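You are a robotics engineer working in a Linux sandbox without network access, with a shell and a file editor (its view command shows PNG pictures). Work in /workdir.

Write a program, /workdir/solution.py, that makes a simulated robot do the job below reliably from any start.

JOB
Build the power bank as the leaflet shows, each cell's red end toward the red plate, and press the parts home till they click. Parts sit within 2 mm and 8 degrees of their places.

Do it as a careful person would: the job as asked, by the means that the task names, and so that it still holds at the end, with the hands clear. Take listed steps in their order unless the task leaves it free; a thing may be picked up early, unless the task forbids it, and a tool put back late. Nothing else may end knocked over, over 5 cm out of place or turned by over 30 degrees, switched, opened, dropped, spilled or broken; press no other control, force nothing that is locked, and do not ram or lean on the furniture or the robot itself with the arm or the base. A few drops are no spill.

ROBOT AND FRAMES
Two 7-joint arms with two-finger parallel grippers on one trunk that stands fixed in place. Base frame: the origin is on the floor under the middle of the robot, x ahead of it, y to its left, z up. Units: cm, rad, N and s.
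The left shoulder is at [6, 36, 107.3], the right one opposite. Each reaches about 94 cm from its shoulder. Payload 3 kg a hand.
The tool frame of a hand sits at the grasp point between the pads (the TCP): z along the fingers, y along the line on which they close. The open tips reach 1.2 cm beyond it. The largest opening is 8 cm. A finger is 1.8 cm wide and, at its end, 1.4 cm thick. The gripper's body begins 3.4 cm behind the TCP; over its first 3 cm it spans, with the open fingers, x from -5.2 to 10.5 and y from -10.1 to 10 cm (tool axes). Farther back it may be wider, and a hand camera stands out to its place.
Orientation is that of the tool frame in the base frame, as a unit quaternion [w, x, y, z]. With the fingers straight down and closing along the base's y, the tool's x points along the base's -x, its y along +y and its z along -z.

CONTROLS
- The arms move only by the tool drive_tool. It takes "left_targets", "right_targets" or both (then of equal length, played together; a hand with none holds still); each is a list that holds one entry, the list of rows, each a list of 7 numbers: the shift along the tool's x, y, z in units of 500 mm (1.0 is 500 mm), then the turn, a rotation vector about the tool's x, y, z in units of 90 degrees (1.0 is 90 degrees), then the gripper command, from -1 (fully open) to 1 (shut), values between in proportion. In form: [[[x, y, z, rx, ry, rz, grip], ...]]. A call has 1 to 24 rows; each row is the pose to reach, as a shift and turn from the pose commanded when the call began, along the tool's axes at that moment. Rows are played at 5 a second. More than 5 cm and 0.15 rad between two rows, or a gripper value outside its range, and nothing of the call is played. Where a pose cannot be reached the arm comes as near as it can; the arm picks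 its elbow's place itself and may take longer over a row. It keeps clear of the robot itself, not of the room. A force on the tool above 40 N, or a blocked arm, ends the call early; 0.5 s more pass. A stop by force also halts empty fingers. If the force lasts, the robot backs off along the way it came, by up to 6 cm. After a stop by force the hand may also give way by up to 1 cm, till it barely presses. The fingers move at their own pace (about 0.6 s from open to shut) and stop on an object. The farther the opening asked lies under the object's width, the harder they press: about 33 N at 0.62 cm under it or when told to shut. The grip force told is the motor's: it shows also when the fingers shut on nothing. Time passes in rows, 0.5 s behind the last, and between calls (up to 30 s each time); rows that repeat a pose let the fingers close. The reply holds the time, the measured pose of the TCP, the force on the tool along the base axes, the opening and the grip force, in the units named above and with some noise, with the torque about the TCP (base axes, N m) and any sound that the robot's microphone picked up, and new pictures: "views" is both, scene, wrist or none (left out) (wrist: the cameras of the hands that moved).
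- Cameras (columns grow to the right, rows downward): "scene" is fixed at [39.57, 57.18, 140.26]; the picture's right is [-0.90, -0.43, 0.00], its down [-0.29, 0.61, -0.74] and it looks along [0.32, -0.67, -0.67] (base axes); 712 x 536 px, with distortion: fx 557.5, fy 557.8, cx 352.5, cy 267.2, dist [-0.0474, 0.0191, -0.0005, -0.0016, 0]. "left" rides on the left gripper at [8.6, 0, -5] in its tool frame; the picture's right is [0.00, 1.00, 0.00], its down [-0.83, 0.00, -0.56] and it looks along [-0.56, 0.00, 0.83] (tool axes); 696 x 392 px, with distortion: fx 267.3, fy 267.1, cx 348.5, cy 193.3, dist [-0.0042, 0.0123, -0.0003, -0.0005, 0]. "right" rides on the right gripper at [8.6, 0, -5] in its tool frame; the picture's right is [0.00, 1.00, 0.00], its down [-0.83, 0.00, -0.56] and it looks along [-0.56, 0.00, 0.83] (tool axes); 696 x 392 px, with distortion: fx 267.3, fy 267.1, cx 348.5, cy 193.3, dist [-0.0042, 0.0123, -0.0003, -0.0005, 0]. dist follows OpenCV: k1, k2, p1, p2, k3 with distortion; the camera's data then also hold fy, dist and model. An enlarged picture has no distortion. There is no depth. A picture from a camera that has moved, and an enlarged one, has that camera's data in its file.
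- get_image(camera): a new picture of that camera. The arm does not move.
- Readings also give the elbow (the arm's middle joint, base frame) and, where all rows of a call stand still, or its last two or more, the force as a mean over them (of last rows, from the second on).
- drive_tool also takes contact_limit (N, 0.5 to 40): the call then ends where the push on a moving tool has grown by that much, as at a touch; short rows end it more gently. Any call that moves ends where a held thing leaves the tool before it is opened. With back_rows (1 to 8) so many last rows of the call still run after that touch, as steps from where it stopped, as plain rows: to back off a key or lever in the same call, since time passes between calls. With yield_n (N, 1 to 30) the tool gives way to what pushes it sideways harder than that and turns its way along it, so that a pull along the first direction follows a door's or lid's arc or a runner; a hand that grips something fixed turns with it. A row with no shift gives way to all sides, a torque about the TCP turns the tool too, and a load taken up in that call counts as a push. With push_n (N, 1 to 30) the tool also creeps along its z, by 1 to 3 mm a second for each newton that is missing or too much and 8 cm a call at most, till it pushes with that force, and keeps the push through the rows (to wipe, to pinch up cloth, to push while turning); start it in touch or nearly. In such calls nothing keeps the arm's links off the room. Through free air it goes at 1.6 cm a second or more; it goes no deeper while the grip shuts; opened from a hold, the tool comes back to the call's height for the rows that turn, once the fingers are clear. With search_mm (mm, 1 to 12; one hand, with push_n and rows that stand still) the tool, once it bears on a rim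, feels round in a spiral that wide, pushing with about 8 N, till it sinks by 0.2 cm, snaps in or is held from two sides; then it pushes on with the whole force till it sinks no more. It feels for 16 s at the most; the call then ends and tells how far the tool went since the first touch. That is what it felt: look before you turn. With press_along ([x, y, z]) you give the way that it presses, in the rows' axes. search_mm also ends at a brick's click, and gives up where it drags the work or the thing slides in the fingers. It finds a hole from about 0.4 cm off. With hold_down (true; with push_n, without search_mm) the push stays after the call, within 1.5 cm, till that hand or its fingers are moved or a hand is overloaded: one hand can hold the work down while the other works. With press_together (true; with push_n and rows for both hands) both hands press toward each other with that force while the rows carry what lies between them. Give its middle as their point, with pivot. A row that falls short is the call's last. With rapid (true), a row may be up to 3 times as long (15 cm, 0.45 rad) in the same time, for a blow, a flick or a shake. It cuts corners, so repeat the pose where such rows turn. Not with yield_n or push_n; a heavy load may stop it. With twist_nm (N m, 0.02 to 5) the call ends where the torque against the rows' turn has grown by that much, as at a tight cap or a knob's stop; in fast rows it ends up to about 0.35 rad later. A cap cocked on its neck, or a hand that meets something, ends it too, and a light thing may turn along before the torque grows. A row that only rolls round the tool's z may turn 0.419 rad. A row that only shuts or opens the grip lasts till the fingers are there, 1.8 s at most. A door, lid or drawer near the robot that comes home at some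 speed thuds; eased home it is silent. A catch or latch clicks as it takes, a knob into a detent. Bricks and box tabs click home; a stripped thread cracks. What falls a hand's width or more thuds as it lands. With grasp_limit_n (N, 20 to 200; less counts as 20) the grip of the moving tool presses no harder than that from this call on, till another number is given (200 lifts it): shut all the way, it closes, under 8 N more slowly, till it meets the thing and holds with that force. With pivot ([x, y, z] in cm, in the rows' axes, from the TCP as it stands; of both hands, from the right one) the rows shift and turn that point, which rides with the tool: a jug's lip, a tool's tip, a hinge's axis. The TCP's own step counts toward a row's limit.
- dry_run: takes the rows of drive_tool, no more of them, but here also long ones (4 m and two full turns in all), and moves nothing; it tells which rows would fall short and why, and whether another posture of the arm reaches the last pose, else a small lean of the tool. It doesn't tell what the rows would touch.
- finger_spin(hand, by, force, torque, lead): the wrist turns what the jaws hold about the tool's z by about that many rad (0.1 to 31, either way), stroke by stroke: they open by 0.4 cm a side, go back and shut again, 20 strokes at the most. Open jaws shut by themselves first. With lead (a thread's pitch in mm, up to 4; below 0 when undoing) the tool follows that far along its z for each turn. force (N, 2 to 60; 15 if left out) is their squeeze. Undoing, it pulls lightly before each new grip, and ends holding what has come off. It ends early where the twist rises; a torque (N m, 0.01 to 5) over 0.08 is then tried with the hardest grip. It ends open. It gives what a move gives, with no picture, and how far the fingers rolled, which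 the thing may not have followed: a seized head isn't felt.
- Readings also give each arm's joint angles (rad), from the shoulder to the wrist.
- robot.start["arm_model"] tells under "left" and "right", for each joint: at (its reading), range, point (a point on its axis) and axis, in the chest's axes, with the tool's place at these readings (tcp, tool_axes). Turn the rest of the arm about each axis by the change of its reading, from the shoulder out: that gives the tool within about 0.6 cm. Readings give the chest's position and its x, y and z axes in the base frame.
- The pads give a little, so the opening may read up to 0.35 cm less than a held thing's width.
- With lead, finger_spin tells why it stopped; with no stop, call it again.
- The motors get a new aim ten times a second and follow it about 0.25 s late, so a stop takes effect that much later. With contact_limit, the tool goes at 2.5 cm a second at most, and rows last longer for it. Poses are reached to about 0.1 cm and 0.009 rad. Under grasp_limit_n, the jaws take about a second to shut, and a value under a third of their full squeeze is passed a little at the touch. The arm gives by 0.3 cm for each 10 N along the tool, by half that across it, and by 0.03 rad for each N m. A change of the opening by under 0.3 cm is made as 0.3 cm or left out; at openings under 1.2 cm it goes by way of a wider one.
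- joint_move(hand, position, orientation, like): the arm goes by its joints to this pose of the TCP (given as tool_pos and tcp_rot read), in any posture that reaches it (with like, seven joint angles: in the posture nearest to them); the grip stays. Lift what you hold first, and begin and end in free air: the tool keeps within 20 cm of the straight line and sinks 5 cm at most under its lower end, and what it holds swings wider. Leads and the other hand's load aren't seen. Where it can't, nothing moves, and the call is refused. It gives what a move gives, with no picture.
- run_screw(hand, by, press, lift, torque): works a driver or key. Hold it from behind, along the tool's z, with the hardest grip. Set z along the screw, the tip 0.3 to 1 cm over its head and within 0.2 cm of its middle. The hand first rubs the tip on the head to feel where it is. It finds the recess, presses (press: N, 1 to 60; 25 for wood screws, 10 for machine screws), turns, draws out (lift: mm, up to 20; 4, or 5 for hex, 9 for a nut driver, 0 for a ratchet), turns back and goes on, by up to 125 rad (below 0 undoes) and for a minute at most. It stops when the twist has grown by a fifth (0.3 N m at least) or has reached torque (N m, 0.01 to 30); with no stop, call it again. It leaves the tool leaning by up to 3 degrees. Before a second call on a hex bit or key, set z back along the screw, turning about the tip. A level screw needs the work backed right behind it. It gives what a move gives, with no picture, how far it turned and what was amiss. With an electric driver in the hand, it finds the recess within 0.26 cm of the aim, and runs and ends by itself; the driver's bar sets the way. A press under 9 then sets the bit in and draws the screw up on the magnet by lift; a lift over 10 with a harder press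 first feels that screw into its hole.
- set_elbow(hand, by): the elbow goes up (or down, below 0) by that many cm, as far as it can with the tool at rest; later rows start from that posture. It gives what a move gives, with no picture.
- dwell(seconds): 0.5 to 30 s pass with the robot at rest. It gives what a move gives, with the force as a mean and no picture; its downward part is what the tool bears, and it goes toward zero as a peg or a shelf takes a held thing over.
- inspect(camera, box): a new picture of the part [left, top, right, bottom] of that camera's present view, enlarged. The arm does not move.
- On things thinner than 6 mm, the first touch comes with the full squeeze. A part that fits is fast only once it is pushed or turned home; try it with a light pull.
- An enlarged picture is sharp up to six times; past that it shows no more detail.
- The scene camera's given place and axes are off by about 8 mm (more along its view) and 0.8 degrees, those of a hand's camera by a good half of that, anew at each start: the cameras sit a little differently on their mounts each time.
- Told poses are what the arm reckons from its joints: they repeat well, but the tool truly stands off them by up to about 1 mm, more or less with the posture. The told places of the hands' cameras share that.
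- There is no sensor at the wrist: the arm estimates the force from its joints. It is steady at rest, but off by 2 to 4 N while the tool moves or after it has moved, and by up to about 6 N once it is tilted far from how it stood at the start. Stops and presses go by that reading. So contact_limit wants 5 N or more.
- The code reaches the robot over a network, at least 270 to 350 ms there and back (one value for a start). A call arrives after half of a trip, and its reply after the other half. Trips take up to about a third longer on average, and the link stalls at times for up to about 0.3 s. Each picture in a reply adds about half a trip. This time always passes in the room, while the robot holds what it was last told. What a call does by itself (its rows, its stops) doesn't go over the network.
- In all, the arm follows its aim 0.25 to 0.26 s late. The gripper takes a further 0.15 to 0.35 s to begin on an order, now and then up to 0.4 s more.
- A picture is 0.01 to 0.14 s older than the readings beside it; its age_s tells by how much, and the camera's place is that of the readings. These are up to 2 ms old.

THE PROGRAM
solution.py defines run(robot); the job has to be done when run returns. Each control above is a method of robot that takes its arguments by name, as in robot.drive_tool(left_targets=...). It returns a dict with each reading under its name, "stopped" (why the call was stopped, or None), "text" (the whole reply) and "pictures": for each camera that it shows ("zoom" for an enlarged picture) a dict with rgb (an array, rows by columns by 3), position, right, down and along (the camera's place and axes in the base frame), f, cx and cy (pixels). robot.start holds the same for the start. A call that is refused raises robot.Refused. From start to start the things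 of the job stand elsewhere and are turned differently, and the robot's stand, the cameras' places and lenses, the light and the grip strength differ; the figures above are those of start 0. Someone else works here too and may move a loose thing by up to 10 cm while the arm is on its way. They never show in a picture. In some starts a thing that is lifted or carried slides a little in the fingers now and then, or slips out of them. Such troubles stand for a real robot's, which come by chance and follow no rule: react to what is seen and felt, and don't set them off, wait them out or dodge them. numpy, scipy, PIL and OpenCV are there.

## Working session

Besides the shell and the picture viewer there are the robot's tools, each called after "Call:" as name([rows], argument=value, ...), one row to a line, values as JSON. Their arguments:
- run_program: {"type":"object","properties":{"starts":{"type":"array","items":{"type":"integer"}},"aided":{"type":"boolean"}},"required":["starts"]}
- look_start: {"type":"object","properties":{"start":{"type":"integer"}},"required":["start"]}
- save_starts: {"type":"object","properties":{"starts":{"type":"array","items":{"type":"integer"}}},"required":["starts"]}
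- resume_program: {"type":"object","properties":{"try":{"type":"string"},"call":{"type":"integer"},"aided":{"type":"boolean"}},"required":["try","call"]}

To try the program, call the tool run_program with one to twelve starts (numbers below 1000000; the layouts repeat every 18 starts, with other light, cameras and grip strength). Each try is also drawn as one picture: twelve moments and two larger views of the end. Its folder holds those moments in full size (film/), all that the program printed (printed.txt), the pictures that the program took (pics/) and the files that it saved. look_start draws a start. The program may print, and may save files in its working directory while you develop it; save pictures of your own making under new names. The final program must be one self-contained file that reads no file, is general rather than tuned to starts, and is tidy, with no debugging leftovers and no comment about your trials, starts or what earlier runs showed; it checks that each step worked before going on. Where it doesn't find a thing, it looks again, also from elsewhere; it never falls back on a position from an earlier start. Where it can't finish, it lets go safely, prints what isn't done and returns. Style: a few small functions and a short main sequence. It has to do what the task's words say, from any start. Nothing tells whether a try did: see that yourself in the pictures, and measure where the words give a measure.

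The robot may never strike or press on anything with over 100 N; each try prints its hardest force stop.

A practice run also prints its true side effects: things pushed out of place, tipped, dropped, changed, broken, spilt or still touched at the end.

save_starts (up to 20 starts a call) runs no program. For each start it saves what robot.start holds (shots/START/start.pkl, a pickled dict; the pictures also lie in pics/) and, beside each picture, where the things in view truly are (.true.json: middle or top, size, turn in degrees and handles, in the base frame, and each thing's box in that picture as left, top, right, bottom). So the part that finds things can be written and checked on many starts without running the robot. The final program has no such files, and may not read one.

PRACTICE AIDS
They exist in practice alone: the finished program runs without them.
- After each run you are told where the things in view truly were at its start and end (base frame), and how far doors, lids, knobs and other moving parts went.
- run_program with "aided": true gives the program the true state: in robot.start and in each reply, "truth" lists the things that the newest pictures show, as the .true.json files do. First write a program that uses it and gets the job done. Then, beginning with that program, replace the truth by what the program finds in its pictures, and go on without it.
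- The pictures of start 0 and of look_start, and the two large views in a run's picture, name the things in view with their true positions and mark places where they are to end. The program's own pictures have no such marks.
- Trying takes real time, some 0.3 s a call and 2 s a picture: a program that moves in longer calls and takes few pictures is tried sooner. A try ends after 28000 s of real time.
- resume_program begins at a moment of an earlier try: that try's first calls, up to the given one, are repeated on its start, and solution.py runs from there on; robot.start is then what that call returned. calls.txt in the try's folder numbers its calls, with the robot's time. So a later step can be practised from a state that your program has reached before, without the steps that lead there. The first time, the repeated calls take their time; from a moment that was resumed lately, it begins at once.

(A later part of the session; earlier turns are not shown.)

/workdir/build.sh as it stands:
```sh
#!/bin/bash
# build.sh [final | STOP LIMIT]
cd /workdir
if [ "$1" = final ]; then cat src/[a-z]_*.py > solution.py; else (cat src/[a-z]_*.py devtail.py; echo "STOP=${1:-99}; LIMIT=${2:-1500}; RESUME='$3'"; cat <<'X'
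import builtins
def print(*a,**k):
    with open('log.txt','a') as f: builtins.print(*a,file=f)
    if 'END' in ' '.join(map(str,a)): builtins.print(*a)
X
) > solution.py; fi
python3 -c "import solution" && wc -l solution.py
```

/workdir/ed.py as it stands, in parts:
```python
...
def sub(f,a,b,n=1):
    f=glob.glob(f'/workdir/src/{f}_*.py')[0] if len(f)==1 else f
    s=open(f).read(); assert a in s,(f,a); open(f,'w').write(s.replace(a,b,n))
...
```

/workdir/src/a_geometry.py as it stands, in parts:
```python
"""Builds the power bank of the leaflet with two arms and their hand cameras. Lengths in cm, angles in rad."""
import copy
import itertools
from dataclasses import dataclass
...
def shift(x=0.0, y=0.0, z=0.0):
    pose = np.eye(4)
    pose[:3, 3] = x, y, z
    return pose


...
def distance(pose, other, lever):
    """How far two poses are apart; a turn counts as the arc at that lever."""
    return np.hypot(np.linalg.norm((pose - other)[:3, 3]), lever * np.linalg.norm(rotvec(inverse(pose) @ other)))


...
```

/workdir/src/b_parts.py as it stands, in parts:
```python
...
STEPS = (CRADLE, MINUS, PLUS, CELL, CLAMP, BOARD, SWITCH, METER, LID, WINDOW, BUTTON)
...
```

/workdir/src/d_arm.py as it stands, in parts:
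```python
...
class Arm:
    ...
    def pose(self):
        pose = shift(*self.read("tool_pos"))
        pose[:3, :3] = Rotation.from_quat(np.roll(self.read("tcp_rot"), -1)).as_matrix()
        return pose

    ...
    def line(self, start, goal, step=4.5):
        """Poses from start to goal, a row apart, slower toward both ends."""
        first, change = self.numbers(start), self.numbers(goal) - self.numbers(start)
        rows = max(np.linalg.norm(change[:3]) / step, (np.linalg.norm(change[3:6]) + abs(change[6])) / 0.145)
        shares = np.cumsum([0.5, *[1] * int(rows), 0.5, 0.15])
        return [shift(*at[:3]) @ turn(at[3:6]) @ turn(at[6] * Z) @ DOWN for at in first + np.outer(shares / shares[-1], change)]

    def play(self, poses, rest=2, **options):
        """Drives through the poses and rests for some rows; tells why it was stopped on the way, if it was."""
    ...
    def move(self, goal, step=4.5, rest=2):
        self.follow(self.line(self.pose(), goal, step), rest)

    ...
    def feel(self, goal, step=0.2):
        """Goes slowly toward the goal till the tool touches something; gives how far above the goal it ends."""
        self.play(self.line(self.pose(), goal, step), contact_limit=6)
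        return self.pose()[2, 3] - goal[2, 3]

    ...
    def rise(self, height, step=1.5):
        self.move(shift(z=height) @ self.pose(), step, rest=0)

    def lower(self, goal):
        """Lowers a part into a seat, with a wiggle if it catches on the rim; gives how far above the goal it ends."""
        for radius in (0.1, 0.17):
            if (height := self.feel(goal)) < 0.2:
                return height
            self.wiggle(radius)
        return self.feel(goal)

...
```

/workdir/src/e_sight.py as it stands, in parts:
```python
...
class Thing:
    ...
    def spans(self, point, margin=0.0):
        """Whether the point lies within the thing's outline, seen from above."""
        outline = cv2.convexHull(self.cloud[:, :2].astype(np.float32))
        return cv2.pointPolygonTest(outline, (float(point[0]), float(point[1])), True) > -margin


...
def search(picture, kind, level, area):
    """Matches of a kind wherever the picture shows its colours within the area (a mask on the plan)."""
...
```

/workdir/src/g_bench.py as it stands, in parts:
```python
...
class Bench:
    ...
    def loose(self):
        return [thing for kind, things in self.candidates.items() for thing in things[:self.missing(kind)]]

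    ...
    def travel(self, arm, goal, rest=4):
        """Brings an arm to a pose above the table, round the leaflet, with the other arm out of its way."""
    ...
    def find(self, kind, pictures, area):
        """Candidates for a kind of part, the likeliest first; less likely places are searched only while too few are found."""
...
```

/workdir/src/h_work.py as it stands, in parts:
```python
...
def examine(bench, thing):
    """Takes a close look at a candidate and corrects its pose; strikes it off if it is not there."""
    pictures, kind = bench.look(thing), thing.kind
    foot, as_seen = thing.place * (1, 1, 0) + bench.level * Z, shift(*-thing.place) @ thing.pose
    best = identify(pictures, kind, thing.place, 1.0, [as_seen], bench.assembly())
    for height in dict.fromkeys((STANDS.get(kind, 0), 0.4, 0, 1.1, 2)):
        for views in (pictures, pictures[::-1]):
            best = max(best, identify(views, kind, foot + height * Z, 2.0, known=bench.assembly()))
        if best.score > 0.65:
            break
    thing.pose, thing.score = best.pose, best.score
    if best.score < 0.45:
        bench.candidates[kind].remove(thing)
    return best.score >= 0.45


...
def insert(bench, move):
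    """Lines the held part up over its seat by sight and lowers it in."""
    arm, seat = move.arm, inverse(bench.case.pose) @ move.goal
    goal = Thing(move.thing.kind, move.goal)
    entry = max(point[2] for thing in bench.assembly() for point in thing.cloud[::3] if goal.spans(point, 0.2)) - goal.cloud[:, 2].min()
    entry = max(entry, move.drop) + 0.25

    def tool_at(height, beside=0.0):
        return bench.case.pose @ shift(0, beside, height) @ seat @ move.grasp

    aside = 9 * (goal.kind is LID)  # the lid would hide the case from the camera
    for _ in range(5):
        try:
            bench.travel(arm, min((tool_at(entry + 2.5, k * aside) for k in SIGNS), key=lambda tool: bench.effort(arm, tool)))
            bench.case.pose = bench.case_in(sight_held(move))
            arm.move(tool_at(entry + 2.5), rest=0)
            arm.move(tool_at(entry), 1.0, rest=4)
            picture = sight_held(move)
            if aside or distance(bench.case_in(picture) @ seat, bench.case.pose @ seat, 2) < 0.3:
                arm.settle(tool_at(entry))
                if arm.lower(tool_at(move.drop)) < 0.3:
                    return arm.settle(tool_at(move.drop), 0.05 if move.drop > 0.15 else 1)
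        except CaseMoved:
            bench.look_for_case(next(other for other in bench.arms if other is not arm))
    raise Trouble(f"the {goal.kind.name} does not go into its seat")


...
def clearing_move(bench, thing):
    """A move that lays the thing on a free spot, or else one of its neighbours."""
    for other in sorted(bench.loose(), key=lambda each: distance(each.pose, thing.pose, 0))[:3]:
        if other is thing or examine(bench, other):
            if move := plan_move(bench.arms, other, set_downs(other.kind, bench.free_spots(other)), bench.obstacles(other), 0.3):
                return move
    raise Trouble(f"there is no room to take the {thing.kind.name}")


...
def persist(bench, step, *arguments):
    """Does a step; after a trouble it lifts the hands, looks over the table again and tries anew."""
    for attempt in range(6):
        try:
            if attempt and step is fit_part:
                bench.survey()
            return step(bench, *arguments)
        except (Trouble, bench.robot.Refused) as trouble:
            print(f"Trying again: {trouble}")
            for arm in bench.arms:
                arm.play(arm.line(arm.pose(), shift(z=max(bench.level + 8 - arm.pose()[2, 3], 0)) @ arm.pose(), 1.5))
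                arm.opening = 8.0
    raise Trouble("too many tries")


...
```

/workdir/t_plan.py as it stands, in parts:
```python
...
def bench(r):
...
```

```bash
cd /workdir && cat src/e_sight.py src/f_plan.py
```

```text
# ---------------------------------------------------------------- finding things

PLAN = np.stack(np.meshgrid(np.arange(22, 98, 0.25), np.arange(-56, 60, 0.25), 0.0, indexing="ij"), -1)[:, :, 0]
LEVEL = (0.5, 0.5, 0.4, 0.03, 0.03, 0.2)  # leeway of a thing that rests on a level
FREE = (0.5, 0.5, 0.5, 0.15, 0.15, 0.2)
KNOWN = (0.2, 0.2, 0.06, 0.02, 0.02, 0.04)
IN_HAND = (0.1, 0.1, 0.03, 0.03, 0.03, 0.03)


@dataclass(eq=False)
class Thing:
    kind: Kind
    pose: np.ndarray
    score: float = 1.0

    def __lt__(self, other):
        return self.score < other.score

    @property
    def place(self):
        return self.pose[:3, 3]

    @property
    def cloud(self):
        return apply(self.pose, self.kind.cloud)

    def spans(self, point, margin=0.0):
        """Whether the point lies within the thing's outline, seen from above."""
        outline = cv2.convexHull(self.cloud[:, :2].astype(np.float32))
        return cv2.pointPolygonTest(outline, (float(point[0]), float(point[1])), True) > -margin


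def match(pictures, kind, pose, leeway, reach=0.3):
    """The thing of that kind that the pictures show near the pose, with its score."""
    poses = refine(pictures, kind.shape, pose, leeway, reach)
    return Thing(kind, np.mean(poses, 0), np.mean([rate(picture, kind.shape, each) for picture, each in zip(pictures, poses)]))


def identify(pictures, kind, foot, span, turns=None, known=()):
    """The best match of a thing that rests within span of the point foot and is none of the known things."""
    step = 0.1 if kind.radius < 5 else 0.2
    guesses = scan(pictures[0], kind.shape, turns or kind.rests, foot, span, step, [each.place for each in known if each.kind is kind])
    tried, best = [], Thing(kind, shift(*foot), 0.0)
    for score, pose in guesses:
        if len(tried) == 4 * len(pictures) or score < max(0.6, guesses[0][0] - 0.08):
            break
        if all(np.linalg.norm(pose[:3] - (other @ twin)[:3]) > 0.7 for other in tried for twin in kind.twins):
            tried.append(pose)
            thing = match(pictures[:1], kind, pose, LEVEL, 2.5 * step)
            thing = match(pictures, kind, thing.pose, FREE, 0.35) if pictures[1:] else thing
            in_view = np.mean([picture.shows(thing.cloud[::5]) for picture in pictures])
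            thing.score = thing.score * min(0.1 + in_view, 1) ** 2 - 0.03 * (1 - thing.pose[2, 2]) ** 2
            best = max(best, thing)
    return best


def search(picture, kind, level, area):
    """Matches of a kind wherever the picture shows its colours within the area (a mask on the plan)."""
    colours = [colour for colour in kind.shape.colours() if colour not in (DARK, GREEN)] or [DARK]
    found, span = [], 3.5 if kind.radius < 5 else 7
    while len(found) < 80:
        spots = PLAN[opened(area & on_plan(picture, sum(picture.colours[colour] for colour in colours), level + 0.6), 0)]
        if not len(spots):
            break
        near = spots[abs(spots - spots[0]).max(1) <= 2 * span - 2]
        centre = np.clip((near.min(0) + near.max(0)) / 2, spots[0] - span + 1, spots[0] + span - 1)
        found.append(identify([picture], kind, centre + level * Z, span))
        if found[-1].score > 0.6:
            picture.blank(found[-1])
        else:
            area = area & (abs(PLAN - centre).max(2) > span - 0.5)
    return found


def distinct(things, least=0.4):
    """The fair ones of these matches, the best first, and only one at a place."""
    kept = []
    for thing in sorted(things, reverse=True):
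        if thing.score > least and not any(other.spans(thing.place, 0.3) for other in kept):
            kept.append(thing)
    return kept


def on_plan(picture, mask, level):
    return picture.sample(mask.astype(np.uint8), picture.project(PLAN + level * Z), cv2.BORDER_CONSTANT) > 0


def bare_table(picture, level):
    """Where on the plan the picture shows the table's own colour."""
    tint = picture.sample(cv2.GaussianBlur(picture.rgb, (0, 0), 1.5), picture.project(PLAN + level * Z))
    tint, green = tint / (tint.sum(2, keepdims=True) + 1), on_plan(picture, picture.colours[GREEN], level)
    return green & (np.linalg.norm(tint - np.median(tint[green], 0), axis=2) < 0.035) if green.any() else green


def opened(mask, radius):
    """The parts of a mask on the plan that are at least twice that wide."""
    return ndimage.binary_opening(mask, np.ones((1 + round(8 * radius), 2 + round(8 * radius))))


def depth_in(mask):
    """For each point of the plan, how far inside the mask it lies."""
    return ndimage.distance_transform_edt(mask) / 4


def leaflet_foot(bare, white):
    """The longest straight line at which white rises behind bare table: a frame on its middle, and its length."""
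    points = PLAN[np.roll(bare, 5, 0) & white & ~np.roll(white, 1, 0)]
    best = np.zeros((0, 3)), 0.0
    for angle in spread(1.4, 0.01):
        local = apply(turn(-angle * Z), points)
        on_line = abs(local[::4, None, 0] - local[:, 0]) < 0.3
        best = max(best, (local[on_line[on_line.sum(1).argmax()]], angle), key=lambda line: len(line[0]))
    local, angle = best
    local = max(np.split(local := local[np.argsort(local[:, 1])], np.flatnonzero(np.diff(local[:, 1]) > 5) + 1), key=len)
    return turn(angle * Z) @ shift(local[:, 0].mean() - 0.7, (local[0, 1] + local[-1, 1]) / 2), np.ptp(local[:, 1])


def fit_camera(fingers, tool, opening, pictures, case):
    """The camera's offset from its told pose, from a picture of the fingers and two of the case; also the case."""
    shape, upright, fingers.cover = finger_shape(opening), shift(*-tool[:3, 3]) @ tool, join([])
    guesses = scan(fingers, shape, [shift(z=z) @ upright for z in sorted(spread(3, 0.2), key=abs)], tool[:3, 3], 1.6, 0.08)
    seen = max((refine([fingers], shape, pose, (1, 1, 1, 1e-4, 1e-4, 1e-4))[0] for _, pose in guesses[:5]),
               key=lambda pose: rate(fingers, shape, pose))
    offset = (inverse(fingers.told) @ tool @ inverse(seen) @ fingers.pose)[:3, 3]
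    for picture in pictures:
        picture.pose = picture.told @ shift(*offset)
    case = identify(pictures[:1], CASE, case.place - 0.4 * Z, 4).pose

    def poses(numbers):
        placed = tool, nudged(case, numbers[6:]), shift(*numbers[12:]) @ nudged(case, numbers[6:])
        return [inverse(each.told @ nudged(np.eye(4), numbers)) @ pose for each, pose in zip([fingers] + pictures, placed)]

    views = [(fingers, shape)] + [(picture, CASE.shape) for picture in pictures]
    leeway = [1] * 3 + [0.01] * 3 + [1] * 3 + [1e-3, 1e-3, 0.1] + [0.03] * 3
    case = shift(*case[:3, 3]) @ turn(heading(case[:3, 0]) * Z)
    numbers = align(views, poses, leeway, (12, 10, 8, 6, 4, 3, 2, 2), np.r_[offset, np.zeros(12)])
    score = min(rate(picture, shape, picture.pose @ pose) for (picture, shape), pose in zip(views, poses(numbers)))
    return nudged(np.eye(4), numbers), Thing(CASE, nudged(case, numbers[6:]), score)


# ---------------------------------------------------------------- planning a grasp

PLAY = 0.6  # how much wider than a part the fingers open
BODY = [(-2.0, 2.0, 0, 10.6, -6, -3.15, 0.3), (-3.6, 3.6, 0, 10.8, -12, -4.3, 1.2), (-7, 7, 0, 7, -26, -11, 0.3),
        (-5.55, 0, 0, 2.2, -8.7, -3.95, 0.3), (6.9, 9.4, 0, 2.2, -8.7, -4.45, 0.3), (0, 11.3, 0, 2.2, -9, -6.1, 1.0)]


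@dataclass
class Move:
    """How an arm takes a thing (grasp: the tool's pose in the thing's frame) and how far above its goal it lets go."""
    cost: float
    arm: Arm
    thing: Thing
    grasp: np.ndarray
    width: float
    goal: np.ndarray
    drop: float


def hand_gaps(points, width):
    """How far points in the tool's frame are from the hand while it opens from that width."""
    x, y, z, side = points[..., 0], abs(points[..., 1]), points[..., 2], (width + PLAY) / 2
    fingers = [(-0.88, 0.88, width / 2, side + 1.44, -4, 1.2, 0.4), (-1, 1, width / 2, side + 2, -4, -0.6, 0),
               (-1.1, 1.1, width / 2, side + 2.6, -4, -1.4, 0)]
    gaps = np.inf
    for x0, x1, y0, y1, z0, z1, rounding in fingers + BODY:
        dx, dy, dz = (np.maximum(abs(v - (low + high) / 2) - (high - low) / 2 + inset, 0)
                      for v, low, high, inset in ((x, x0, x1, rounding), (y, y0, y1, 0), (z, z0, z1, rounding)))
        gaps = np.minimum(gaps, np.maximum(np.sqrt(dx * dx + dz * dz) - rounding, 0) ** 2 + dy * dy)
    return np.sqrt(gaps)


def clearances(tool, offsets, width, obstacles):
    """The hand's gap to the obstacles (up to 0.3) when it is shifted by each of these offsets along its own axes."""
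    points = apply(inverse(tool), obstacles).astype(np.float32)
    middle = (offsets.max(0) + offsets.min(0)) / 2
    points = points[hand_gaps(points - middle, width) < 0.3 + np.linalg.norm(offsets - middle, axis=1).max()]
    gaps = np.full(len(offsets), 0.3)
    for part in (points[::29], points[::5], points):
        free = gaps > 0.04
        gaps[free] = hand_gaps(part - offsets[free, None].astype(np.float32), width).min(1, initial=0.3)
    return gaps


def tightness(gaps):
    return np.where(gaps > 0.04, 0.3 / np.maximum(gaps, 0.04) - 1, np.inf)


def awkwardness(arm, tools):
    """The cost of working at each of these poses just above the table."""
    pitch, sideways, down = tools[..., 2, :3].T
    steep = (-0.62 < pitch) & (pitch < 0.76) & (abs(sideways) < 0.35) & (down < 0)
    return np.where(steep, arm.strain(tools) + 3 * pitch ** 2 + 0.5 * abs(pitch) + 10 * abs(sideways), np.inf)


def approaches(kind):
    """Every way to point the tool at a pair of the kind's faces, as (faces, the tool's turn against them, its pose)."""
    found = {}
    for faces, twin, flip, lean in itertools.product(kind.faces, kind.twins, (0, PI), np.arange(48) * PI / 24):
        way = turn(PI / 2 * (Z, 0 * Z, X)[faces.axis]) @ DOWN @ turn(flip * Z) @ turn(lean * Y)
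        pose = twin @ shift(*faces.middle) @ way
        found.setdefault((faces.size, *np.round(pose, 3).ravel()), (faces, way, pose))
    return list(found.values())


def holds(faces, way):
    """Offsets of the tool from the middle of the faces, and how poor the hold is at each."""
    ticks = [spread(length, 0.05) if axis != faces.axis else [0.0] for axis, length in enumerate(faces.size)]
    points = np.stack(np.meshgrid(*ticks), -1).reshape(-1, 3) @ way[:3, :3]
    top = points[abs(points[:, 0]) < 0.5, 2].min() - 0.025
    offsets = np.array([(x, 0, top + depth - 1.2) for x in (0, -0.3, 0.3, -0.7, 0.7, -1.2, 1.2, -1.9, 1.9)
                        for depth in (0.12, 0.18, 0.24, 0.3, 0.4, 0.5, 0.65, 0.8, 1.0, 1.2, 1.4)])
    x, _, z = (points - offsets[:, None]).T
    touched = (np.hypot(np.maximum(abs(x) - 0.48, 0), np.maximum(z - 0.8, 0)) < 0.4) & (z > -0.5)
    count = touched.sum(0) + 1e-9
    lever = abs(points[:, 0] @ touched / count + faces.middle @ way[:3, 0])
    return offsets, np.where(count > 24, 400 / count + 2 * lever + abs(offsets[:, 0]), np.inf)


def plan_move(arms, thing, goals, obstacles, most_drop):
    """The cheapest move that brings the thing to one of the goals, given as (cost, pose), or None."""
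    ways, goal_costs, goals = approaches(thing.kind), *map(np.array, zip(*goals))
    drops, options, picks, best = np.linspace(0, most_drop, 1 + round(most_drop / 0.1)), [], {}, None
    for arm in arms:
        costs = awkwardness(arm, thing.pose @ np.array([pose for _, _, pose in ways])) + 0.02 * distance(arm.pose(), thing.pose, 0)
        for number in np.flatnonzero(costs < np.inf):
            total = costs[number] + ways[number][0].cost + goal_costs + awkwardness(arm, goals @ ways[number][2])
            pitches = np.round(goals[:, 2] @ ways[number][2][:, 0], 1)
            for pitch in np.unique(pitches[total < np.inf]):
                easiest = [k for k in np.argsort(np.where(pitches == pitch, total, np.inf))[:4] if pitches[k] == pitch]
                options += [(total[k], arm, number, goals[k]) for k in easiest if total[k] < np.inf]
    for cost, arm, number, goal in sorted(options, key=lambda option: option[0])[:1500]:
        faces, way, pose = ways[number]
        width, limit = faces.size[faces.axis], (best.cost - 0.2 if best else np.inf) - cost
        if limit < 0.4:
            break
        if number not in picks:
            offsets, poorness = holds(faces, way)
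            own = thing.cloud[abs(apply(inverse(pose), thing.kind.cloud)[:, 1]) > width / 2 + 0.05]
            picks[number] = offsets, poorness + tightness(clearances(thing.pose @ pose, offsets, width, np.vstack([obstacles, own])))
        offsets, costs = (each[picks[number][1] < limit] for each in picks[number])
        if len(offsets):
            lifted = offsets[:, None] + drops[:, None] * (goal @ pose)[2, :3]
            gaps = clearances(goal @ pose, lifted.reshape(-1, 3), width, obstacles).reshape(len(offsets), -1)
            costs = costs[:, None] + 4 * drops + tightness(gaps)
            k, m = divmod(costs.argmin(), len(drops))
            if costs[k, m] < limit:
                best = Move(cost + costs[k, m], arm, thing, pose @ shift(*offsets[k]), width, goal, drops[m])
    return best


def seatings(kind, pose):
    """Goals for putting a part into its seat; a plate may enter its slot with a little lean."""
    leans = [(0, 0)] + [(cost, k * steps * PI / 24) for k in SIGNS for cost, steps in ((8, 1), (18, 2)) if kind in (MINUS, PLUS)]
    return [(cost, pose @ twin @ shift(z=-0.6) @ turn(lean * Y) @ shift(z=0.6)) for twin in kind.twins for cost, lean in leans]


def set_downs(kind, spots):
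    """Goals for laying a part on free spots: best upright, or so nearly that it tips upright, else top toward the robot."""
    leans = [(0, turn(0 * X))] + [(cost, turn(k * steps * PI / 24 * axis)) for axis in (X, Y, Z) for k in SIGNS
                                  for cost, steps in ((1, 2), (2.5, 3), (7, 4))]
    goals = []
    for rest, twin, (cost, lean) in itertools.product(kind.rests, kind.twins[:4], leans):
        pose = rest @ twin @ lean
        pose[2, 3] = abs(pose[2, :3]) @ kind.size / 2
        goals += [(cost + 20 * (1 - rest[2, 2]) + 3 * rest[0, 2], shift(*spot) @ pose) for spot in spots]
    return goals
```

```bash
cd /workdir && cat src/g_bench.py devtail.py an.py lg.sh ed.py
```

```text
# ---------------------------------------------------------------- the bench

class Bench:
    """What is known of the table, the assembly and the loose parts, and the looks that keep it up to date."""

    def __init__(self, robot):
        self.robot, self.arms = robot, [Arm(robot, "left", 1), Arm(robot, "right", -1)]
        self.level, self.surveys = 74.0, 0  # a usual table's height, till it is measured
        self.case, self.fitted, self.candidates, self.racked = None, [], {}, []
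        self.bare, self.mats, self.ground, self.leaflet = None, None, None, np.zeros((0, 3))

    def assembly(self):
        return [self.case] + [Thing(kind, self.case.pose @ seat) for kind, seat in self.fitted]

    def assembly_shape(self):
        return built(len(self.fitted))

    def missing(self, kind):
        return len(kind.seats) - sum(each is kind for each, _ in self.fitted)

    def clicked(self):
        """Whether a click was heard since the last part was fitted."""
        return any(arm.clicks for arm in self.arms)

    def note_fitted(self, thing, seat):
        self.candidates[thing.kind].remove(thing)
        self.fitted.append((thing.kind, seat))
        for arm in self.arms:
            arm.clicks = 0

    def loose(self):
        return [thing for kind, things in self.candidates.items() for thing in things[:self.missing(kind)]]

    def obstacles(self, but=None):
        return np.vstack([self.ground] + [thing.cloud for thing in self.assembly() + self.loose() if thing is not but])

    def free_spots(self, thing):
        """Up to three places on bare table where both arms have room to work."""
        room = depth_in(self.bare)
        for other in self.assembly() + self.loose():
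            for point in other.cloud[::97] if other is not thing else []:
                room = np.minimum(room, np.linalg.norm((PLAN - point)[..., :2], axis=2))
        merit = np.where(room > thing.kind.radius + 1, np.minimum(room, 6) - 0.12 * np.linalg.norm(PLAN - (54, 0, 0), axis=2), -np.inf)
        spots = []
        while len(spots) < 3 and merit.max() > -np.inf:
            spots.append(PLAN[divmod(merit.argmax(), merit.shape[1])])
            merit[np.linalg.norm(PLAN - spots[-1], axis=2) < 10] = -np.inf
        return [spot + self.level * Z for spot in spots]

    def clear_of_leaflet(self, tool):
        return hand_gaps(apply(inverse(tool), self.leaflet), 8).min(initial=1) > 0.1

    def effort(self, arm, tool):
        return arm.strain(tool) if self.clear_of_leaflet(tool) else np.inf

    def travel(self, arm, goal, rest=4):
        """Brings an arm to a pose above the table, round the leaflet, with the other arm out of its way."""
        for other in self.arms:
            if other is not arm and goal is not arm.home and distance(other.pose(), other.home, 10) > 2:
                self.travel(other, other.home, rest=0)
        start = arm.pose()
        for back in range(0, 16, 2):
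            ends = [shift(-back, 0, max(self.level + 7 + back - pose[2, 3], 0)) @ pose for pose in (start, goal)]
            if all(map(self.clear_of_leaflet, arm.line(*ends))):
                break
        legs = [leg for leg in itertools.pairwise([start, *ends, goal]) if distance(*leg, 10) > 1e-6]
        step = 2.5 if arm.read("gripper_force") > 5 else 4.5
        arm.follow([pose for leg in legs for pose in arm.line(*leg, step)], rest)

    def overview(self):
        """Pictures of the whole table, from other places each time."""
        pictures, self.surveys = [], self.surveys + 1
        ahead, aside = 4 * np.sin(np.array([2.0, 1.3]) * (self.surveys - 2))
        for arm, (x, slant) in itertools.product(self.arms, ((52, 0.18), (76, 0.38))):
            self.travel(arm, looking_at((x + ahead, (19 + aside) * arm.side, self.level), 39, 0, slant))
            arm.lens.pose = arm.pose() @ MOUNT
            pictures.append(arm.photo(arm.lens.on_level([[100, 10], [596, 280]], self.level), 2.5))
        return pictures

    def find_case(self, pictures, area):
        """Finds the case with what is fitted so far, and maybe the next part: where it was, else near there."""
        if self.case:
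            pictures = sorted(pictures, key=lambda picture: -picture.shows(around(self.case.cloud, 8)).mean())[:2]
            area = area & (np.linalg.norm((PLAN - self.case.place)[..., :2], axis=2) < 12)
        for count in (len(self.fitted), len(self.fitted) + 1):
            kind = Kind("assembly", built(count), [], [])
            rise = shift(z=(kind.size[2] - CASE.size[2]) / 2)
            found = distinct([match([picture], kind, self.case.pose @ rise, LEVEL) for picture in pictures if self.case], 0.55)
            if found := found or distinct(thing for each in pictures for thing in search(each.fresh(), kind, self.level, area)):
                self.case = Thing(CASE, self.levelled(found[0].pose), found[0].score)
                return
        if not self.case:
            raise Trouble("the case was not found")

    def calibrate(self):
        """Finds how each hand camera sits on its mount and tints its pictures, with the case as the target."""
        pictures, self.case = self.overview(), None
        self.find_case(pictures, self.map_table(pictures))
        for arm in self.arms[::-1]:
            pictures = []
            for away in (36, 20):
                self.travel(arm, self.viewpoints(arm, self.case.place, away, [0.0])[0], rest=6)
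                pictures.insert(0, arm.photo(np.vstack([self.case.cloud + 1.5 * k for k in SIGNS])))
            arm.grip(2.5)
            opening = arm.grip(2.5)
            fingers = arm.photo(apply(arm.pose(), finger_shape(opening).cloud()))
            arm.opening = 8.0
            arm.correction, self.case = fit_camera(fingers, arm.pose(), opening, pictures, self.case)
            if self.case.score < 0.45:
                raise Trouble(f"the {arm.name} camera could not be calibrated")
            floor = pictures[0].sample(pictures[0].rgb, pictures[0].project(apply(self.case.pose, paint(WHITE, 16, 3, -0.1).cloud())))
            arm.white = arm.white * np.median(floor / floor.mean(1, keepdims=True), 0)
        self.level = self.case.place[2] - CASE.size[2] / 2

    def survey(self):
        """Maps the table and finds the assembly and all parts that are still to be fitted."""
        pictures = self.overview()
        area = self.map_table(pictures)
        self.find_case(pictures, area)
        for picture, thing in itertools.product(pictures, self.assembly()[1:]):
            picture.blank(thing)
        for rack in [] if self.racked else self.find(RACK, pictures, area)[:1]:
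            self.racked = [Thing(kind, rack.pose @ shift(x)) for kind, x in ((MINUS, -4.2), (PLUS, 0), (MINUS, 4.2))]
        kinds = sorted(filter(self.missing, STEPS), key=lambda kind: -kind.radius)
        self.candidates = {kind: self.find(kind, pictures, area) for kind in kinds}

    def find(self, kind, pictures, area):
        """Candidates for a kind of part, the likeliest first; less likely places are searched only while too few are found."""
        found = [thing for thing in self.racked if thing.kind is kind and thing in self.candidates.get(kind, self.racked)]
        on_case = (abs(apply(inverse(self.case.pose), PLAN))[..., :2] < CASE.size[:2] / 2 + 0.5).all(2)
        usual, crowded = STANDS.get(kind, 0), self.mats | on_case
        passes = [(~crowded, usual, 0, 0.75), (crowded, usual, 0.1, 0.75), (area, 0.5 * (not usual), 0.1, 0.55), (on_case, 2.2, 0.15, 0.55)]
        for part, height, handicap, good in passes:
            if len(distinct(found, good)) < max(self.missing(kind), 1):
                more = [thing for picture in pictures for thing in search(picture, kind, self.level + height, area & part)]
                found += [Thing(kind, thing.pose, thing.score - handicap) for thing in more]
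        return distinct(found, 0.3)

    def map_table(self, pictures):
        """Notes where the table is bare and how high mats and leaflet stand; gives the area in which parts can lie."""
        self.bare = np.any([bare_table(picture, self.level) for picture in pictures], 0)
        foot, length = leaflet_foot(self.bare, np.any([on_plan(each, each.colours[WHITE], self.level) for each in pictures], 0))
        behind, along, _ = np.moveaxis(apply(inverse(foot), PLAN), 2, 0)
        leaflet = (0 < behind) & (behind < 14) & (abs(along) < length / 2 + 1)
        self.mats = ~self.bare & (depth_in(depth_in(~opened(self.bare, 1)) < 4.5) < 6)
        ground = PLAN + (self.level + np.where(leaflet, 1.9 * behind, 0.4 * self.mats))[..., None] * Z
        self.ground, self.leaflet = ground.reshape(-1, 3), ground[::4, ::4][leaflet[::4, ::4]]
        outline = cv2.convexHull(cv2.findNonZero(opened(self.bare, 1).astype(np.uint8)))
        table = cv2.fillConvexPoly(np.zeros(behind.shape, np.uint8), outline, 1) > 0
        return table & ~self.bare & ~((behind > 0) & (abs(along) < length / 2 + 1 + behind / 2))

    def viewpoints(self, arm, point, away, sides=(-0.8, 0.8)):
        """Easy poses from which the camera looks at the point, turned about that much from the arm's own direction."""
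        turns, slants = np.reshape(np.meshgrid(spread(2 * PI, 0.2), (0.45, 0.6, 0.8, 0.95)), (2, -1))
        tools = np.array([looking_at(point, away, heading(point - arm.shoulder) + yaw, slant) for yaw, slant in zip(turns, slants)])
        costs = [self.effort(arm, tool) for tool in tools] + 4 * abs(slants - 0.6)
        chosen = []
        for side in sides:
            if costs.min() == np.inf:
                raise Trouble(f"the {arm.name} camera cannot get near enough")
            chosen.append((costs + abs(turns - side - 0.7 * np.sin(2 * self.surveys - 4))).argmin())
            costs = costs + 20 * np.maximum(1 - abs(turns - turns[chosen[-1]]), 0)
        return sorted(tools[chosen], key=lambda tool: abs(arm.numbers(tool)[6] - arm.numbers(arm.pose())[6]))

    def look(self, thing):
        """Two close pictures of a thing from different sides."""
        arm = min(self.arms, key=lambda arm: np.linalg.norm(thing.place - arm.shoulder) + 0.3 * distance(arm.pose(), thing.pose, 0))
        pictures, arm.opening = [], 8.0
        for tool in self.viewpoints(arm, thing.place, 16 + thing.kind.radius / 2):
            self.travel(arm, tool)
            pictures.append(arm.photo(around(thing.cloud, 2.5)))
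        return pictures

    def case_in(self, picture):
        """The case's pose by a close picture of the assembly."""
        shape = self.assembly_shape()
        pose = locate(picture, shape, self.levelled(self.case.pose), (0.2, 0.2, 0.04, 0.005, 0.005, 0.03))
        if edge_support(picture, shape, pose) < 0.42:
            raise CaseMoved("the case is not where it was")
        return pose

    def look_for_case(self, arm):
        self.travel(arm, self.viewpoints(arm, self.case.place, 36, [0.0])[0])
        self.find_case([arm.photo(around(self.case.cloud, 11), 2.5)], True)

    def levelled(self, pose):
        """The nearest pose at which the case stands on the table."""
        return shift(*pose[:2, 3], self.level + CASE.size[2] / 2) @ turn(heading(pose[:3, 0]) * Z)


def around(points, margin):
    return np.vstack([points[::7] + margin * k * axis for k in SIGNS for axis in (X, Y)])

# ======== dev instrumentation
import json,time,sys,pickle,os
np.set_printoptions(precision=2,suppress=True,linewidth=200)
_G=dict(n=0,t0=time.time(),sim=0,truth=[],bench=None,depth=0)
def log(*a): print(f"[{_G['sim']:.0f}|{time.time()-_G['t0']:.0f}]",*a,flush=True)
class _Rob:
    def __init__(s,r): s.r=r; s.start=r.start; s.Refused=r.Refused; s.n=int(RESUME.split('/b')[-1][:-4]) if RESUME else 0
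    def __getattr__(s,k):
        def f(**kw):
            s.n+=1; _G['call']=s.n
            rep=getattr(s.r,k)(**kw)
            _G['sim']=rep.get('time_s',_G['sim'])
            _G.get('F',[]).append(rep)
            if rep.get('truth'): _G['truth']=rep['truth']
            if k not in('inspect','get_image'):
                ex={q:v for q,v in rep.items() if q not in s.start and q not in('text','stopped','pictures','truth') and 'joints allow' not in q and 'mean force' not in q and 'stop' not in q}
                ln=[l for l in rep['text'].split('\n') if l.split(':')[0] not in rep]
                if ex or (rep['stopped'] and 'as was asked' not in rep['stopped']) or ln: log('   REPLY',s.n,str(rep['stopped'])[:80],ex,ln)
            return rep
        return f
def _err(a,b):
    d=inverse(a)@b; return f"d={d[:3,3]} r={np.degrees(rotvec(d)).round(1)}"
_photo=Arm.photo
def _ph(self,*a,**k):
    p=_photo(self,*a,**k); _G['n']+=1; p.id=_G['n']; T=p.told
    cv2.imwrite(f'p{p.id:03}.png',np.clip(p.rgb*self.white+.5,0,255).astype(np.uint8)[:,:,::-1])
    json.dump(dict(position=T[:3,3].tolist(),right=T[:3,0].tolist(),down=T[:3,1].tolist(),along=T[:3,2].tolist(),f=p.focal,cx=p.centre[0],cy=p.centre[1],tool=self.pose().tolist(),gap=float(self.read('finger_gap')),corr=self.correction.tolist(),white=np.array(self.white).tolist(),truth=_G['truth'],call=_G['call']),open(f'p{p.id:03}.json','w'))
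    return p
Arm.photo=_ph
def _rec(tag,pics,kind,before,after,score):
    b=_G['bench']
    with open('fits.jsonl','a') as f: f.write(json.dumps(dict(tag=tag,pics=[p.id for p in pics],kind=kind,before=before.tolist(),pose=after.tolist(),score=float(score),case=b.case.pose.tolist(),fitted=[(k.name,s.tolist()) for k,s in b.fitted]))+'\n')
    c=[t['centre'] for t in _G['truth'] if np.linalg.norm(np.array(t['centre'])-after[:3,3])<1 and kind.split()[0] in t['name']]
    log(f"  {tag} {kind} p{[p.id for p in pics]} s={score:.2f} dw={(after-before)[:3,3]} r={np.degrees(rotvec(inverse(before)@after)).round(1)}",f"true_err={after[:3,3]-c[0]}" if c else '')
_match=match
def match(pictures,kind,pose,*a,**k):
    t=_match(pictures,kind,pose,*a,**k); who=sys._getframe(1).f_code.co_name
    _G['last']=max(_G.get('last',0),t.score)
    return t
_sight=sight_held
def sight_held(move,*a):
    b=move.arm.pose()@inverse(move.grasp); _G['last']=0; p=_sight(move,*a)
    _rec('held',[p],move.thing.kind.name,b,move.arm.pose()@inverse(move.grasp),_G['last']); return p
_track=Bench.case_in
def _tc(self,picture,*a,**k):
    b=q=self.case.pose
    try: q=_track(self,picture,*a,**k); return q
    finally: _rec('track',[picture],'case',b,q,edge_support(picture,self.assembly_shape(),q))
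Bench.case_in=_tc
_loc=locate
def locate(picture,shape,pose,*a):
    q=_loc(picture,shape,pose,*a)
    if sys._getframe(1).f_code.co_name!='case_in': _rec('pick',[picture],next(k.name for k in STEPS if k.shape is shape),pose,q,rate(picture,shape,q))
    return q
_mis=misfit
def misfit(t,pose):
    if sys._getframe(1).f_code.co_name=='offset_from': C=_G['bench'].case.pose; _rec('seated',_G['look'],t.kind.name,C@pose,C@t.pose,t.score)
    return _mis(t,pose)
_off=offset_from
def offset_from(*a):
    r=_off(*a)
    if r>.15: log(f'  OFFSET {r:.2f} p[{_G["n"]}]')
    return r
_look=Bench.look
def _lk(self,*a,**k):
    _G['look']=_look(self,*a,**k); return _G['look']
Bench.look=_lk
_examine=examine
def examine(bench,thing,*a):
    b=thing.pose; s=thing.score; ok=_examine(bench,thing,*a); _rec(f'examine({s:.2f}) up={thing.pose[2,:3]}',_G['look'],thing.kind.name,b,thing.pose,thing.score); return ok
_plan=plan_move
def plan_move(arms,thing,*a):
    t=time.time(); m=_plan(arms,thing,*a)
    if m:
        A,B=thing.pose@m.grasp,m.goal@m.grasp
        log(f"  plan {thing.kind.name} at {thing.place} {m.arm.name} cost={m.cost:.1f} w={m.width} g={m.grasp[:3,3]} pitch={np.degrees(np.arcsin([A[2,0],B[2,0]])).round()} drop={m.drop:.1f} goal={m.goal[:3,3]} up={m.goal[2,2]:.2f} ({time.time()-t:.1f}s)")
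    else: log(f"  plan {thing.kind.name} at {thing.place} none ({time.time()-t:.1f}s)")
    return m
_feel=Arm.feel
def _fl(self,goal,*a,**k):
    e0=(self.pose()-goal)[:3,3]; r=_feel(self,goal,*a,**k); log(f"  feel {sys._getframe(1).f_code.co_name} #{_G['call']} from {e0} end {(self.pose()-goal)[:3,3]} r={np.degrees(rotvec(inverse(goal)@self.pose())).round(1)} F={self.read('contact_force')} gap={self.read('finger_gap')}"); return r
Arm.feel=_fl
_press=Arm.press
def _pr(self,*a):
    p=self.pose(); _G['F']=[]; r=_press(self,*a); log(f"  press #{_G['call']} F={[f[self.name+'_contact_force'][2] for f in _G.pop('F')]} moved {(self.pose()-p)[:3,3]}"); return r
Arm.press=_pr
_survey=Bench.survey
def _sv(self):
    _survey(self); log('SURVEY p',_G['n'],'level',round(self.level,2),'case',self.case.place,' | '.join(k.name+' '+' '.join(f'{t.score:.2f}@{t.place[0]:.0f},{t.place[1]:.0f}' for t in v[:self.missing(k)+1]) for k,v in self.candidates.items()))
Bench.survey=_sv
_fit=fit_part
def fit_part(bench,kind,seat):
    log('PART',kind.name,len(bench.fitted),'call',_G['call'])
    _save(bench)
    if len(bench.fitted)>=STOP or time.time()-_G['t0']>LIMIT: raise SystemError('dev stop')
    return _fit(bench,kind,seat)
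_K={k.name:k for k in STEPS+(CASE,)}
class _P(pickle.Pickler):
    def persistent_id(s,o): return o.name if isinstance(o,Kind) else 'robot' if isinstance(o,_Rob) else 'Thing' if o is Thing else None
class _U(pickle.Unpickler):
    def persistent_load(s,i): return Thing if i=='Thing' else _K.get(i)
def _save(b):
    _P(open(f"b{_G['call']}.pkl",'wb')).dump((dict(vars(b),arms=[{k:v for k,v in vars(a).items() if k in('correction','white','opening','shunned')} for a in b.arms]),_G['n']))
def _resume(robot,path):
    b=Bench(robot); d,_G['n']=_U(open(path,'rb')).load()
    for a,v in zip(b.arms,d.pop('arms')): vars(a).update(v)
    d.pop('robot'); vars(b).update(d); todo=[(k,s) for k in STEPS for s in k.seats][len(b.fitted):]
    try:
        for k,s in todo: persist(b,fit_part,k,s)
    except Trouble as e: log(e)
    for a in b.arms: b.travel(a,a.home)
_init=Bench.__init__
def _in(self,r): _init(self,r); _G['bench']=self
Bench.__init__=_in
_run=run
def run(robot):
    try: _resume(_Rob(robot),RESUME) if RESUME else _run(_Rob(robot))
    except SystemError as e: log(e)
    log('END fitted',len(_G['bench'].fitted))
# an.py RUNPREFIX : compact anomalies
import sys,glob,re,numpy as np
def v(s): return np.array(s.split(),float)
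for d in sorted(x for a in sys.argv[1:] for x in glob.glob(f'/workdir/runs/*{a}*')):
    try: L=open(d+'/log.txt').read().split('\n')
    except: continue
    out=[];part=''
    for l in L:
        p=re.search(r' p\[(\d+)',l); p='p'+p[1] if p else ''
        if m:=re.search(r'PART (\w+)\D+(\d+) call (\d+)',l): part=f"{m[1][:4]}{m[2]}#{m[3]}"; continue
        a=None
        if 'Trying again' in l or 'Not done' in l or 'too many' in l: a='!!'+l.split(': ',1)[-1].replace('the ','')[:75]
        elif m:=re.search(r'seated .* s=(\S+) dw=\[(.*?)\] r=\[(.*?)\]',l):
            if abs(v(m[3])).max()>4.5 or float(m[1])<.45: a=f"seated {p} s{m[1]} d{np.linalg.norm(v(m[2])):.2f} r{abs(v(m[3])).max():.0f}"
        elif m:=re.search(r'(pick|track|examine)\S* .* s=(\S+) dw=\[(.*?)\]',l):
            if float(m[2])<.5 or np.linalg.norm(v(m[3]))>(.9 if m[1]=='examine' else .3): a=f"{m[1]} {p} s{m[2]} d{np.linalg.norm(v(m[3])):.1f}"
        elif m:=re.search(r' held .* s=(\S+) dw=\[(.*?)\] r=\[(.*?)\](?: true_err=\[(.*?)\])?',l):
            if np.linalg.norm(v(m[2]))>.25 or abs(v(m[3])).max()>7 or (m[4] and np.linalg.norm(v(m[4]))>.2): a=f"held {p} d{np.linalg.norm(v(m[2])):.2f} r{abs(v(m[3])).max():.0f} e{np.linalg.norm(v(m[4] or '9')):.2f}"
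        elif m:=re.search(r'feel (lower|pick) .* end \[(.*?)\]',l):
            if v(m[2])[2]>.2: a=f"{m[1]}@{v(m[2])[2]}"
        elif m:=re.search(r'plan (\w+).*cost.* up=(\S+)',l):
            if m[2]!='1.00' and m[1]!='cell': a=f">{m[1][:3]}{m[2]}"
        elif 'OFFSET' in l or 'DROP' in l: a=l.split('] ',1)[1].strip()
        elif 'END' in l: a=l
        if a: out.append((f"\n  {part}: " if part else '')+a.replace('0.','.')); part=''
    print(d.split('/')[-1],'; '.join(out))
#!/bin/bash
# lg.sh RUN FROM_REGEX [DROP_REGEX] [N]
sed -n "/$2/,\$p" /workdir/runs/*$1/log.txt | grep -v "REPLY.*{'stops so far': '[^']*'} \[\]" | grep -Ev "${3:-XXXX}" | sed 's/ r=\[[^]]*\] F=\[[^]]*\]//; s/^\[[0-9|]*\] *//; s/-0\. /0 /g; s/\b0\.\([0-9]\)/.\1/g; s/  */ /g; s/\[ /[/g; s/ \]/]/g' | cut -c1-170 | head -${4:-40}
import glob
def sub(f,a,b,n=1):
    f=glob.glob(f'/workdir/src/{f}_*.py')[0] if len(f)==1 else f
    s=open(f).read(); assert a in s,(f,a); open(f,'w').write(s.replace(a,b,n))
def between(f,a,b,new):
    f=glob.glob(f'/workdir/src/{f}_*.py')[0] if len(f)==1 else f
    s=open(f).read(); i=s.index(a); j=s.index(b,i) if b else len(s); open(f,'w').write(s[:i]+new+s[j:])
```

```bash
cd /workdir && cat > e5.py <<'EOF'
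from ed import *
sub('g','''        kinds = sorted(filter(self.missing, STEPS), key=lambda kind: -kind.radius)
        self.candidates = {kind: self.find(kind, pictures, area) for kind in kinds}
''','''        for kind in sorted(filter(self.missing, STEPS), key=lambda kind: -kind.radius):
            self.candidates[kind] = self.find(kind, pictures, area)
''')
sub('g','''        for part, height, handicap, good in passes:
''','''        larger = [thing for thing in self.loose() if thing.kind.radius > kind.radius and thing.score > 0.6]
        for part, height, handicap, good in passes:
''')
sub('g','''                more = [thing for picture in pictures for thing in search(picture, kind, self.level + height, area & part)]
                found += [Thing(kind, thing.pose, thing.score - handicap) for thing in more]
''','''                for thing in (each for picture in pictures for each in search(picture, kind, self.level + height, area & part)):
                    thing.score -= handicap + 0.22 * any(other.spans(thing.place) for other in larger)
                    found.append(thing)
''')
sub('h','''    if best.score < 0.45:
        bench.candidates[kind].remove(thing)
    return best.score >= 0.45
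''','''    if best.score < 0.5:
        bench.candidates[kind].remove(thing)
    return thing in bench.candidates[kind]
''')
sub('d','''    def lower(self, goal):''','''    def lower(self, goal, tolerance=0.2):''')
sub('d','''(height := self.feel(goal)) < 0.2:''','''(height := self.feel(goal)) < tolerance:''')
sub('h','''if arm.lower(tool_at(move.drop)) < 0.3:''','''if arm.lower(tool_at(move.drop), 0.2 if goal.kind.clicks else 0.09) < 0.3:''')
sub('h','''    for other in sorted(bench.loose(), key=lambda each: distance(each.pose, thing.pose, 0))[:3]:
        if other is thing or examine(bench, other):''','''    for other in sorted(bench.loose(), key=lambda each: distance(each.pose, thing.pose, 0))[:3]:
        if other is thing or other.spans(thing.place, thing.kind.radius + 4) and examine(bench, other):''')
sub('d','''        self.move(shift(z=height) @ self.pose(), step, rest=0)''','''        self.play(self.line(self.pose(), shift(z=height) @ self.pose(), step), rest=0)''')
sub('h','''                arm.play(arm.line(arm.pose(), shift(z=max(bench.level + 8 - arm.pose()[2, 3], 0)) @ arm.pose(), 1.5))
''','''                arm.rise(max(bench.level + 8 - arm.pose()[2, 3], 0))
''')
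sub('h','''    for arm in bench.arms:
        bench.travel(arm, arm.home)''','''    for arm in bench.arms:
        with contextlib.suppress(Trouble, robot.Refused):
            bench.travel(arm, arm.home)''')
sub('a','import copy\n','import contextlib\nimport copy\n')
EOF
python3 e5.py && ./build.sh 99 4000 && cat t_sur.py && grep -h "feel lower" runs/019_*/log.txt | sed 's/.*end \[//; s/\].*//' | awk '{printf "%.2f\n",$3}' | sort -n | uniq -c | tr '\n' ';'
```

```text
1574 solution.py
from dev import *
import time,pickle,sys
from multiprocessing import Pool
R=sorted(glob.glob('runs/01[12]_start*')); cal=pickle.load(open('cal.pkl','rb'))
NAMES={'cradle':'cell cradle','cell':'lithium cell','clamp':'cell clamp','board':'control board','switch':'switch block','meter':'charge meter','lid':'power bank lid','case':'power bank case'}
def fake(r):
    b=Bench.__new__(Bench); b.case,b.fitted,b.candidates,b.racked=None,[],{},[]; b.level=74
    def pics(c): return [p.behind(finger_shape(8),p.tool) for a in('left','right') for k in(0,1) for p in [load(f'{r}/{a}_s{k}.png',*cal[r,a][:2*c])]]
    P=pics(0); b.find_case(P,b.map_table(P)); b.s0=b.case.score; b.e0=np.linalg.norm((b.case.place-cal[r,'left'][2][:3,3])[:2])
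    b.case=Thing(CASE,cal[r,'left'][2]); b.level=b.case.place[2]-.4; b.overview=lambda:pics(1); b.survey(); del b.overview; return b
def one(r):
    tr=json.load(open(r+'/truth.json')); t0=time.time(); b=fake(r); o=[]
    for k,v in b.candidates.items():
        c=[t['centre'] for t in tr if t['name']==NAMES.get(k.name,k.name)]; n=b.missing(k)
        bad=len(v)<n or c and max(np.linalg.norm(np.array(c)-t.place,axis=1).min() for t in v[:n])>1
        o.append(f"{k.name[:4]} {v[n-1].score*100 if len(v)>=n else 0:.0f}/{v[n].score*100 if len(v)>n else 0:.0f}{'!!' if bad else ''}")
    print(r[-2:],f'{time.time()-t0:.0f}s case {b.s0:.2f} {b.e0:.1f} {b.case.score:.2f}',*o,f'wb {np.linalg.norm(b.candidates[WINDOW][0].place-b.candidates[BUTTON][0].place):.1f} L{np.ptp(b.leaflet[:,1]):.0f}' if b.candidates[WINDOW] else 'NOWIN',flush=True)
    return r,dict(vars(b),candidates={k.name:[(t.pose,t.score) for t in v] for k,v in b.candidates.items()},racked=[],case=b.case.pose)
if __name__=='__main__':
    if sys.argv[1:]==['prof']:
        import cProfile,pstats; cProfile.run('one(R[0])','prof'); pstats.Stats('prof').sort_stats('tottime').print_stats(10); sys.exit()
    sel=[r for r in R if not sys.argv[1:] or r[-2:] in sys.argv[1:]]
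    with Pool(2) as p: out=dict(p.map(one,sel,1))
    if not sys.argv[1:]: pickle.dump(out,open('benches.pkl','wb'))
      1 -0.09;      3 -0.04;      3 -0.03;      7 -0.02;     11 -0.01;      2 -0.00;      7 0.00;      5 0.01;      7 0.02;      9 0.03;     13 0.04;      5 0.05;      6 0.06;      5 0.07;      4 0.08;      9 0.09;      2 0.10;      3 0.11;      4 0.13;      2 0.14;      1 0.16;      1 0.18;      2 0.19;      1 0.20;      1 0.21;      1 0.23;      1 0.52;      1 0.57;      1 0.58;      1 0.59;      1 0.62;      1 0.65;      1 0.67;      2 0.68;      2 0.69;      1 0.84;      1 0.86;      1 0.90;      1 0.93;      2 1.00;      1 1.03;      1 1.28;
```

```bash
cd /workdir && time python3 t_sur.py 2>&1 | cut -c1-260 | tail -25
```

```text
38 18s case 0.71 0.4 0.71 lid 80/0 cell 81/0 crad 84/32 boar 76/31 clam 89/0 minu 100/0 plus 100/0 mete 86/35 wind 63/0 swit 71/0 butt 81/39 wb 5.4 L45
39 26s case 0.74 0.5 0.72 lid 76/0 cell 84/0 crad 86/46 boar 80/31 clam 91/0 minu 100/0 plus 100/0 mete 80/56 wind 72/33 swit 58/0 butt 86/53 wb 5.6 L44
41 18s case 0.79 0.5 0.77 lid 87/33 cell 79/0 crad 91/31 boar 75/43 clam 92/0 minu 100/0 plus 100/0 mete 92/34 wind 65/0 swit 74/0 butt 86/46 wb 5.1 L45
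40 28s case 0.57 0.8 0.79 lid 87/0 cell 75/0 crad 73/41 boar 79/37 clam 90/0 minu 100/0 plus 100/0 mete 89/44 wind 82/0 swit 67/0 butt 84/42 wb 5.6 L45
42 15s case 0.76 0.4 0.73 lid 88/0 cell 79/0 crad 84/0 boar 75/32 clam 85/0 minu 100/0 plus 100/0 mete 91/37 wind 58/0 swit 88/0 butt 84/55 wb 5.6 L46
43 19s case 0.77 0.6 0.78 lid 89/0 cell 81/0 crad 90/36 boar 67/46 clam 82/0 minu 100/0 plus 100/0 mete 94/50 wind 69/0 swit 67/0 butt 84/41 wb 5.6 L46
44 24s case 0.63 0.6 0.80 lid 89/0 cell 82/0 crad 79/31 boar 73/34 clam 91/0 minu 100/0 plus 100/0 mete 86/59 wind 77/0 swit 43/0 butt 83/55 wb 5.6 L46
45 20s case 0.78 0.5 0.78 lid 85/0 cell 91/0 crad 96/40 boar 71/0 clam 90/0 minu 100/0 plus 100/0 mete 91/39 wind 74/0 swit 84/0 butt 78/33 wb 5.6 L44
46 16s case 0.66 1.6 0.78 lid 87/0 cell 78/0 crad 94/0 boar 75/33 clam 89/0 minu 100/0 plus 100/0 mete 90/36 wind 68/0 swit 83/0 butt 88/44 wb 5.7 L44
47 17s case 0.74 0.4 0.72 lid 89/0 cell 85/0 crad 89/0 boar 75/0 clam 87/0 minu 100/0 plus 100/0 mete 94/0 wind 72/0 swit 58/0 butt 78/51 wb 5.7 L46
49 18s case 0.77 0.4 0.79 lid 86/0 cell 72/0 crad 88/31 boar 78/36 clam 88/0 minu 100/0 plus 100/0 mete 85/44 wind 71/0 swit 82/0 butt 82/43 wb 5.6 L45
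48 29s case 0.80 0.2 0.81 lid 89/0 cell 86/0 crad 90/37 boar 78/30 clam 91/0 minu 100/0 plus 100/0 mete 71/62 wind 59/0 swit 79/0 butt 74/43 wb 5.6 L44
50 20s case 0.62 0.7 0.81 lid 88/0 cell 91/0 crad 87/32 boar 70/41 clam 90/0 minu 100/0 plus 100/0 mete 91/63 wind 59/0 swit 55/49 butt 89/46 wb 5.6 L45
52 20s case 0.66 0.6 0.66 lid 70/0 cell 87/0 crad 83/31 boar 71/33 clam 88/0 minu 100/0 plus 100/0 mete 87/35 wind 71/0 swit 72/0 butt 85/47 wb 5.6 L44
51 36s case 0.77 0.8 0.76 lid 80/0 cell 85/0 crad 88/0 boar 74/34 clam 88/0 minu 100/0 plus 100/0 mete 75/56 wind 54/0 swit 79/0 butt 87/33 wb 5.6 L44
53 18s case 0.74 0.5 0.75 lid 90/0 cell 88/0 crad 84/32 boar 71/37 clam 84/0 minu 100/0 plus 100/0 mete 86/34 wind 60/0 swit 80/0 butt 79/33 wb 5.8 L44
54 29s case 0.74 0.4 0.75 lid 77/0 cell 89/0 crad 84/0 boar 68/47 clam 90/0 minu 100/0 plus 100/0 mete 66/64 wind 67/0 swit 80/0 butt 84/47 wb 5.6 L51
55 18s case 0.72 0.2 0.69 lid 86/0 cell 78/0 crad 89/45 boar 81/34 clam 82/0 minu 100/0 plus 100/0 mete 86/36 wind 67/0 swit 77/0 butt 79/33 wb 5.6 L45
real	3m17.365s
user	6m23.265s
sys	0m1.318s
```

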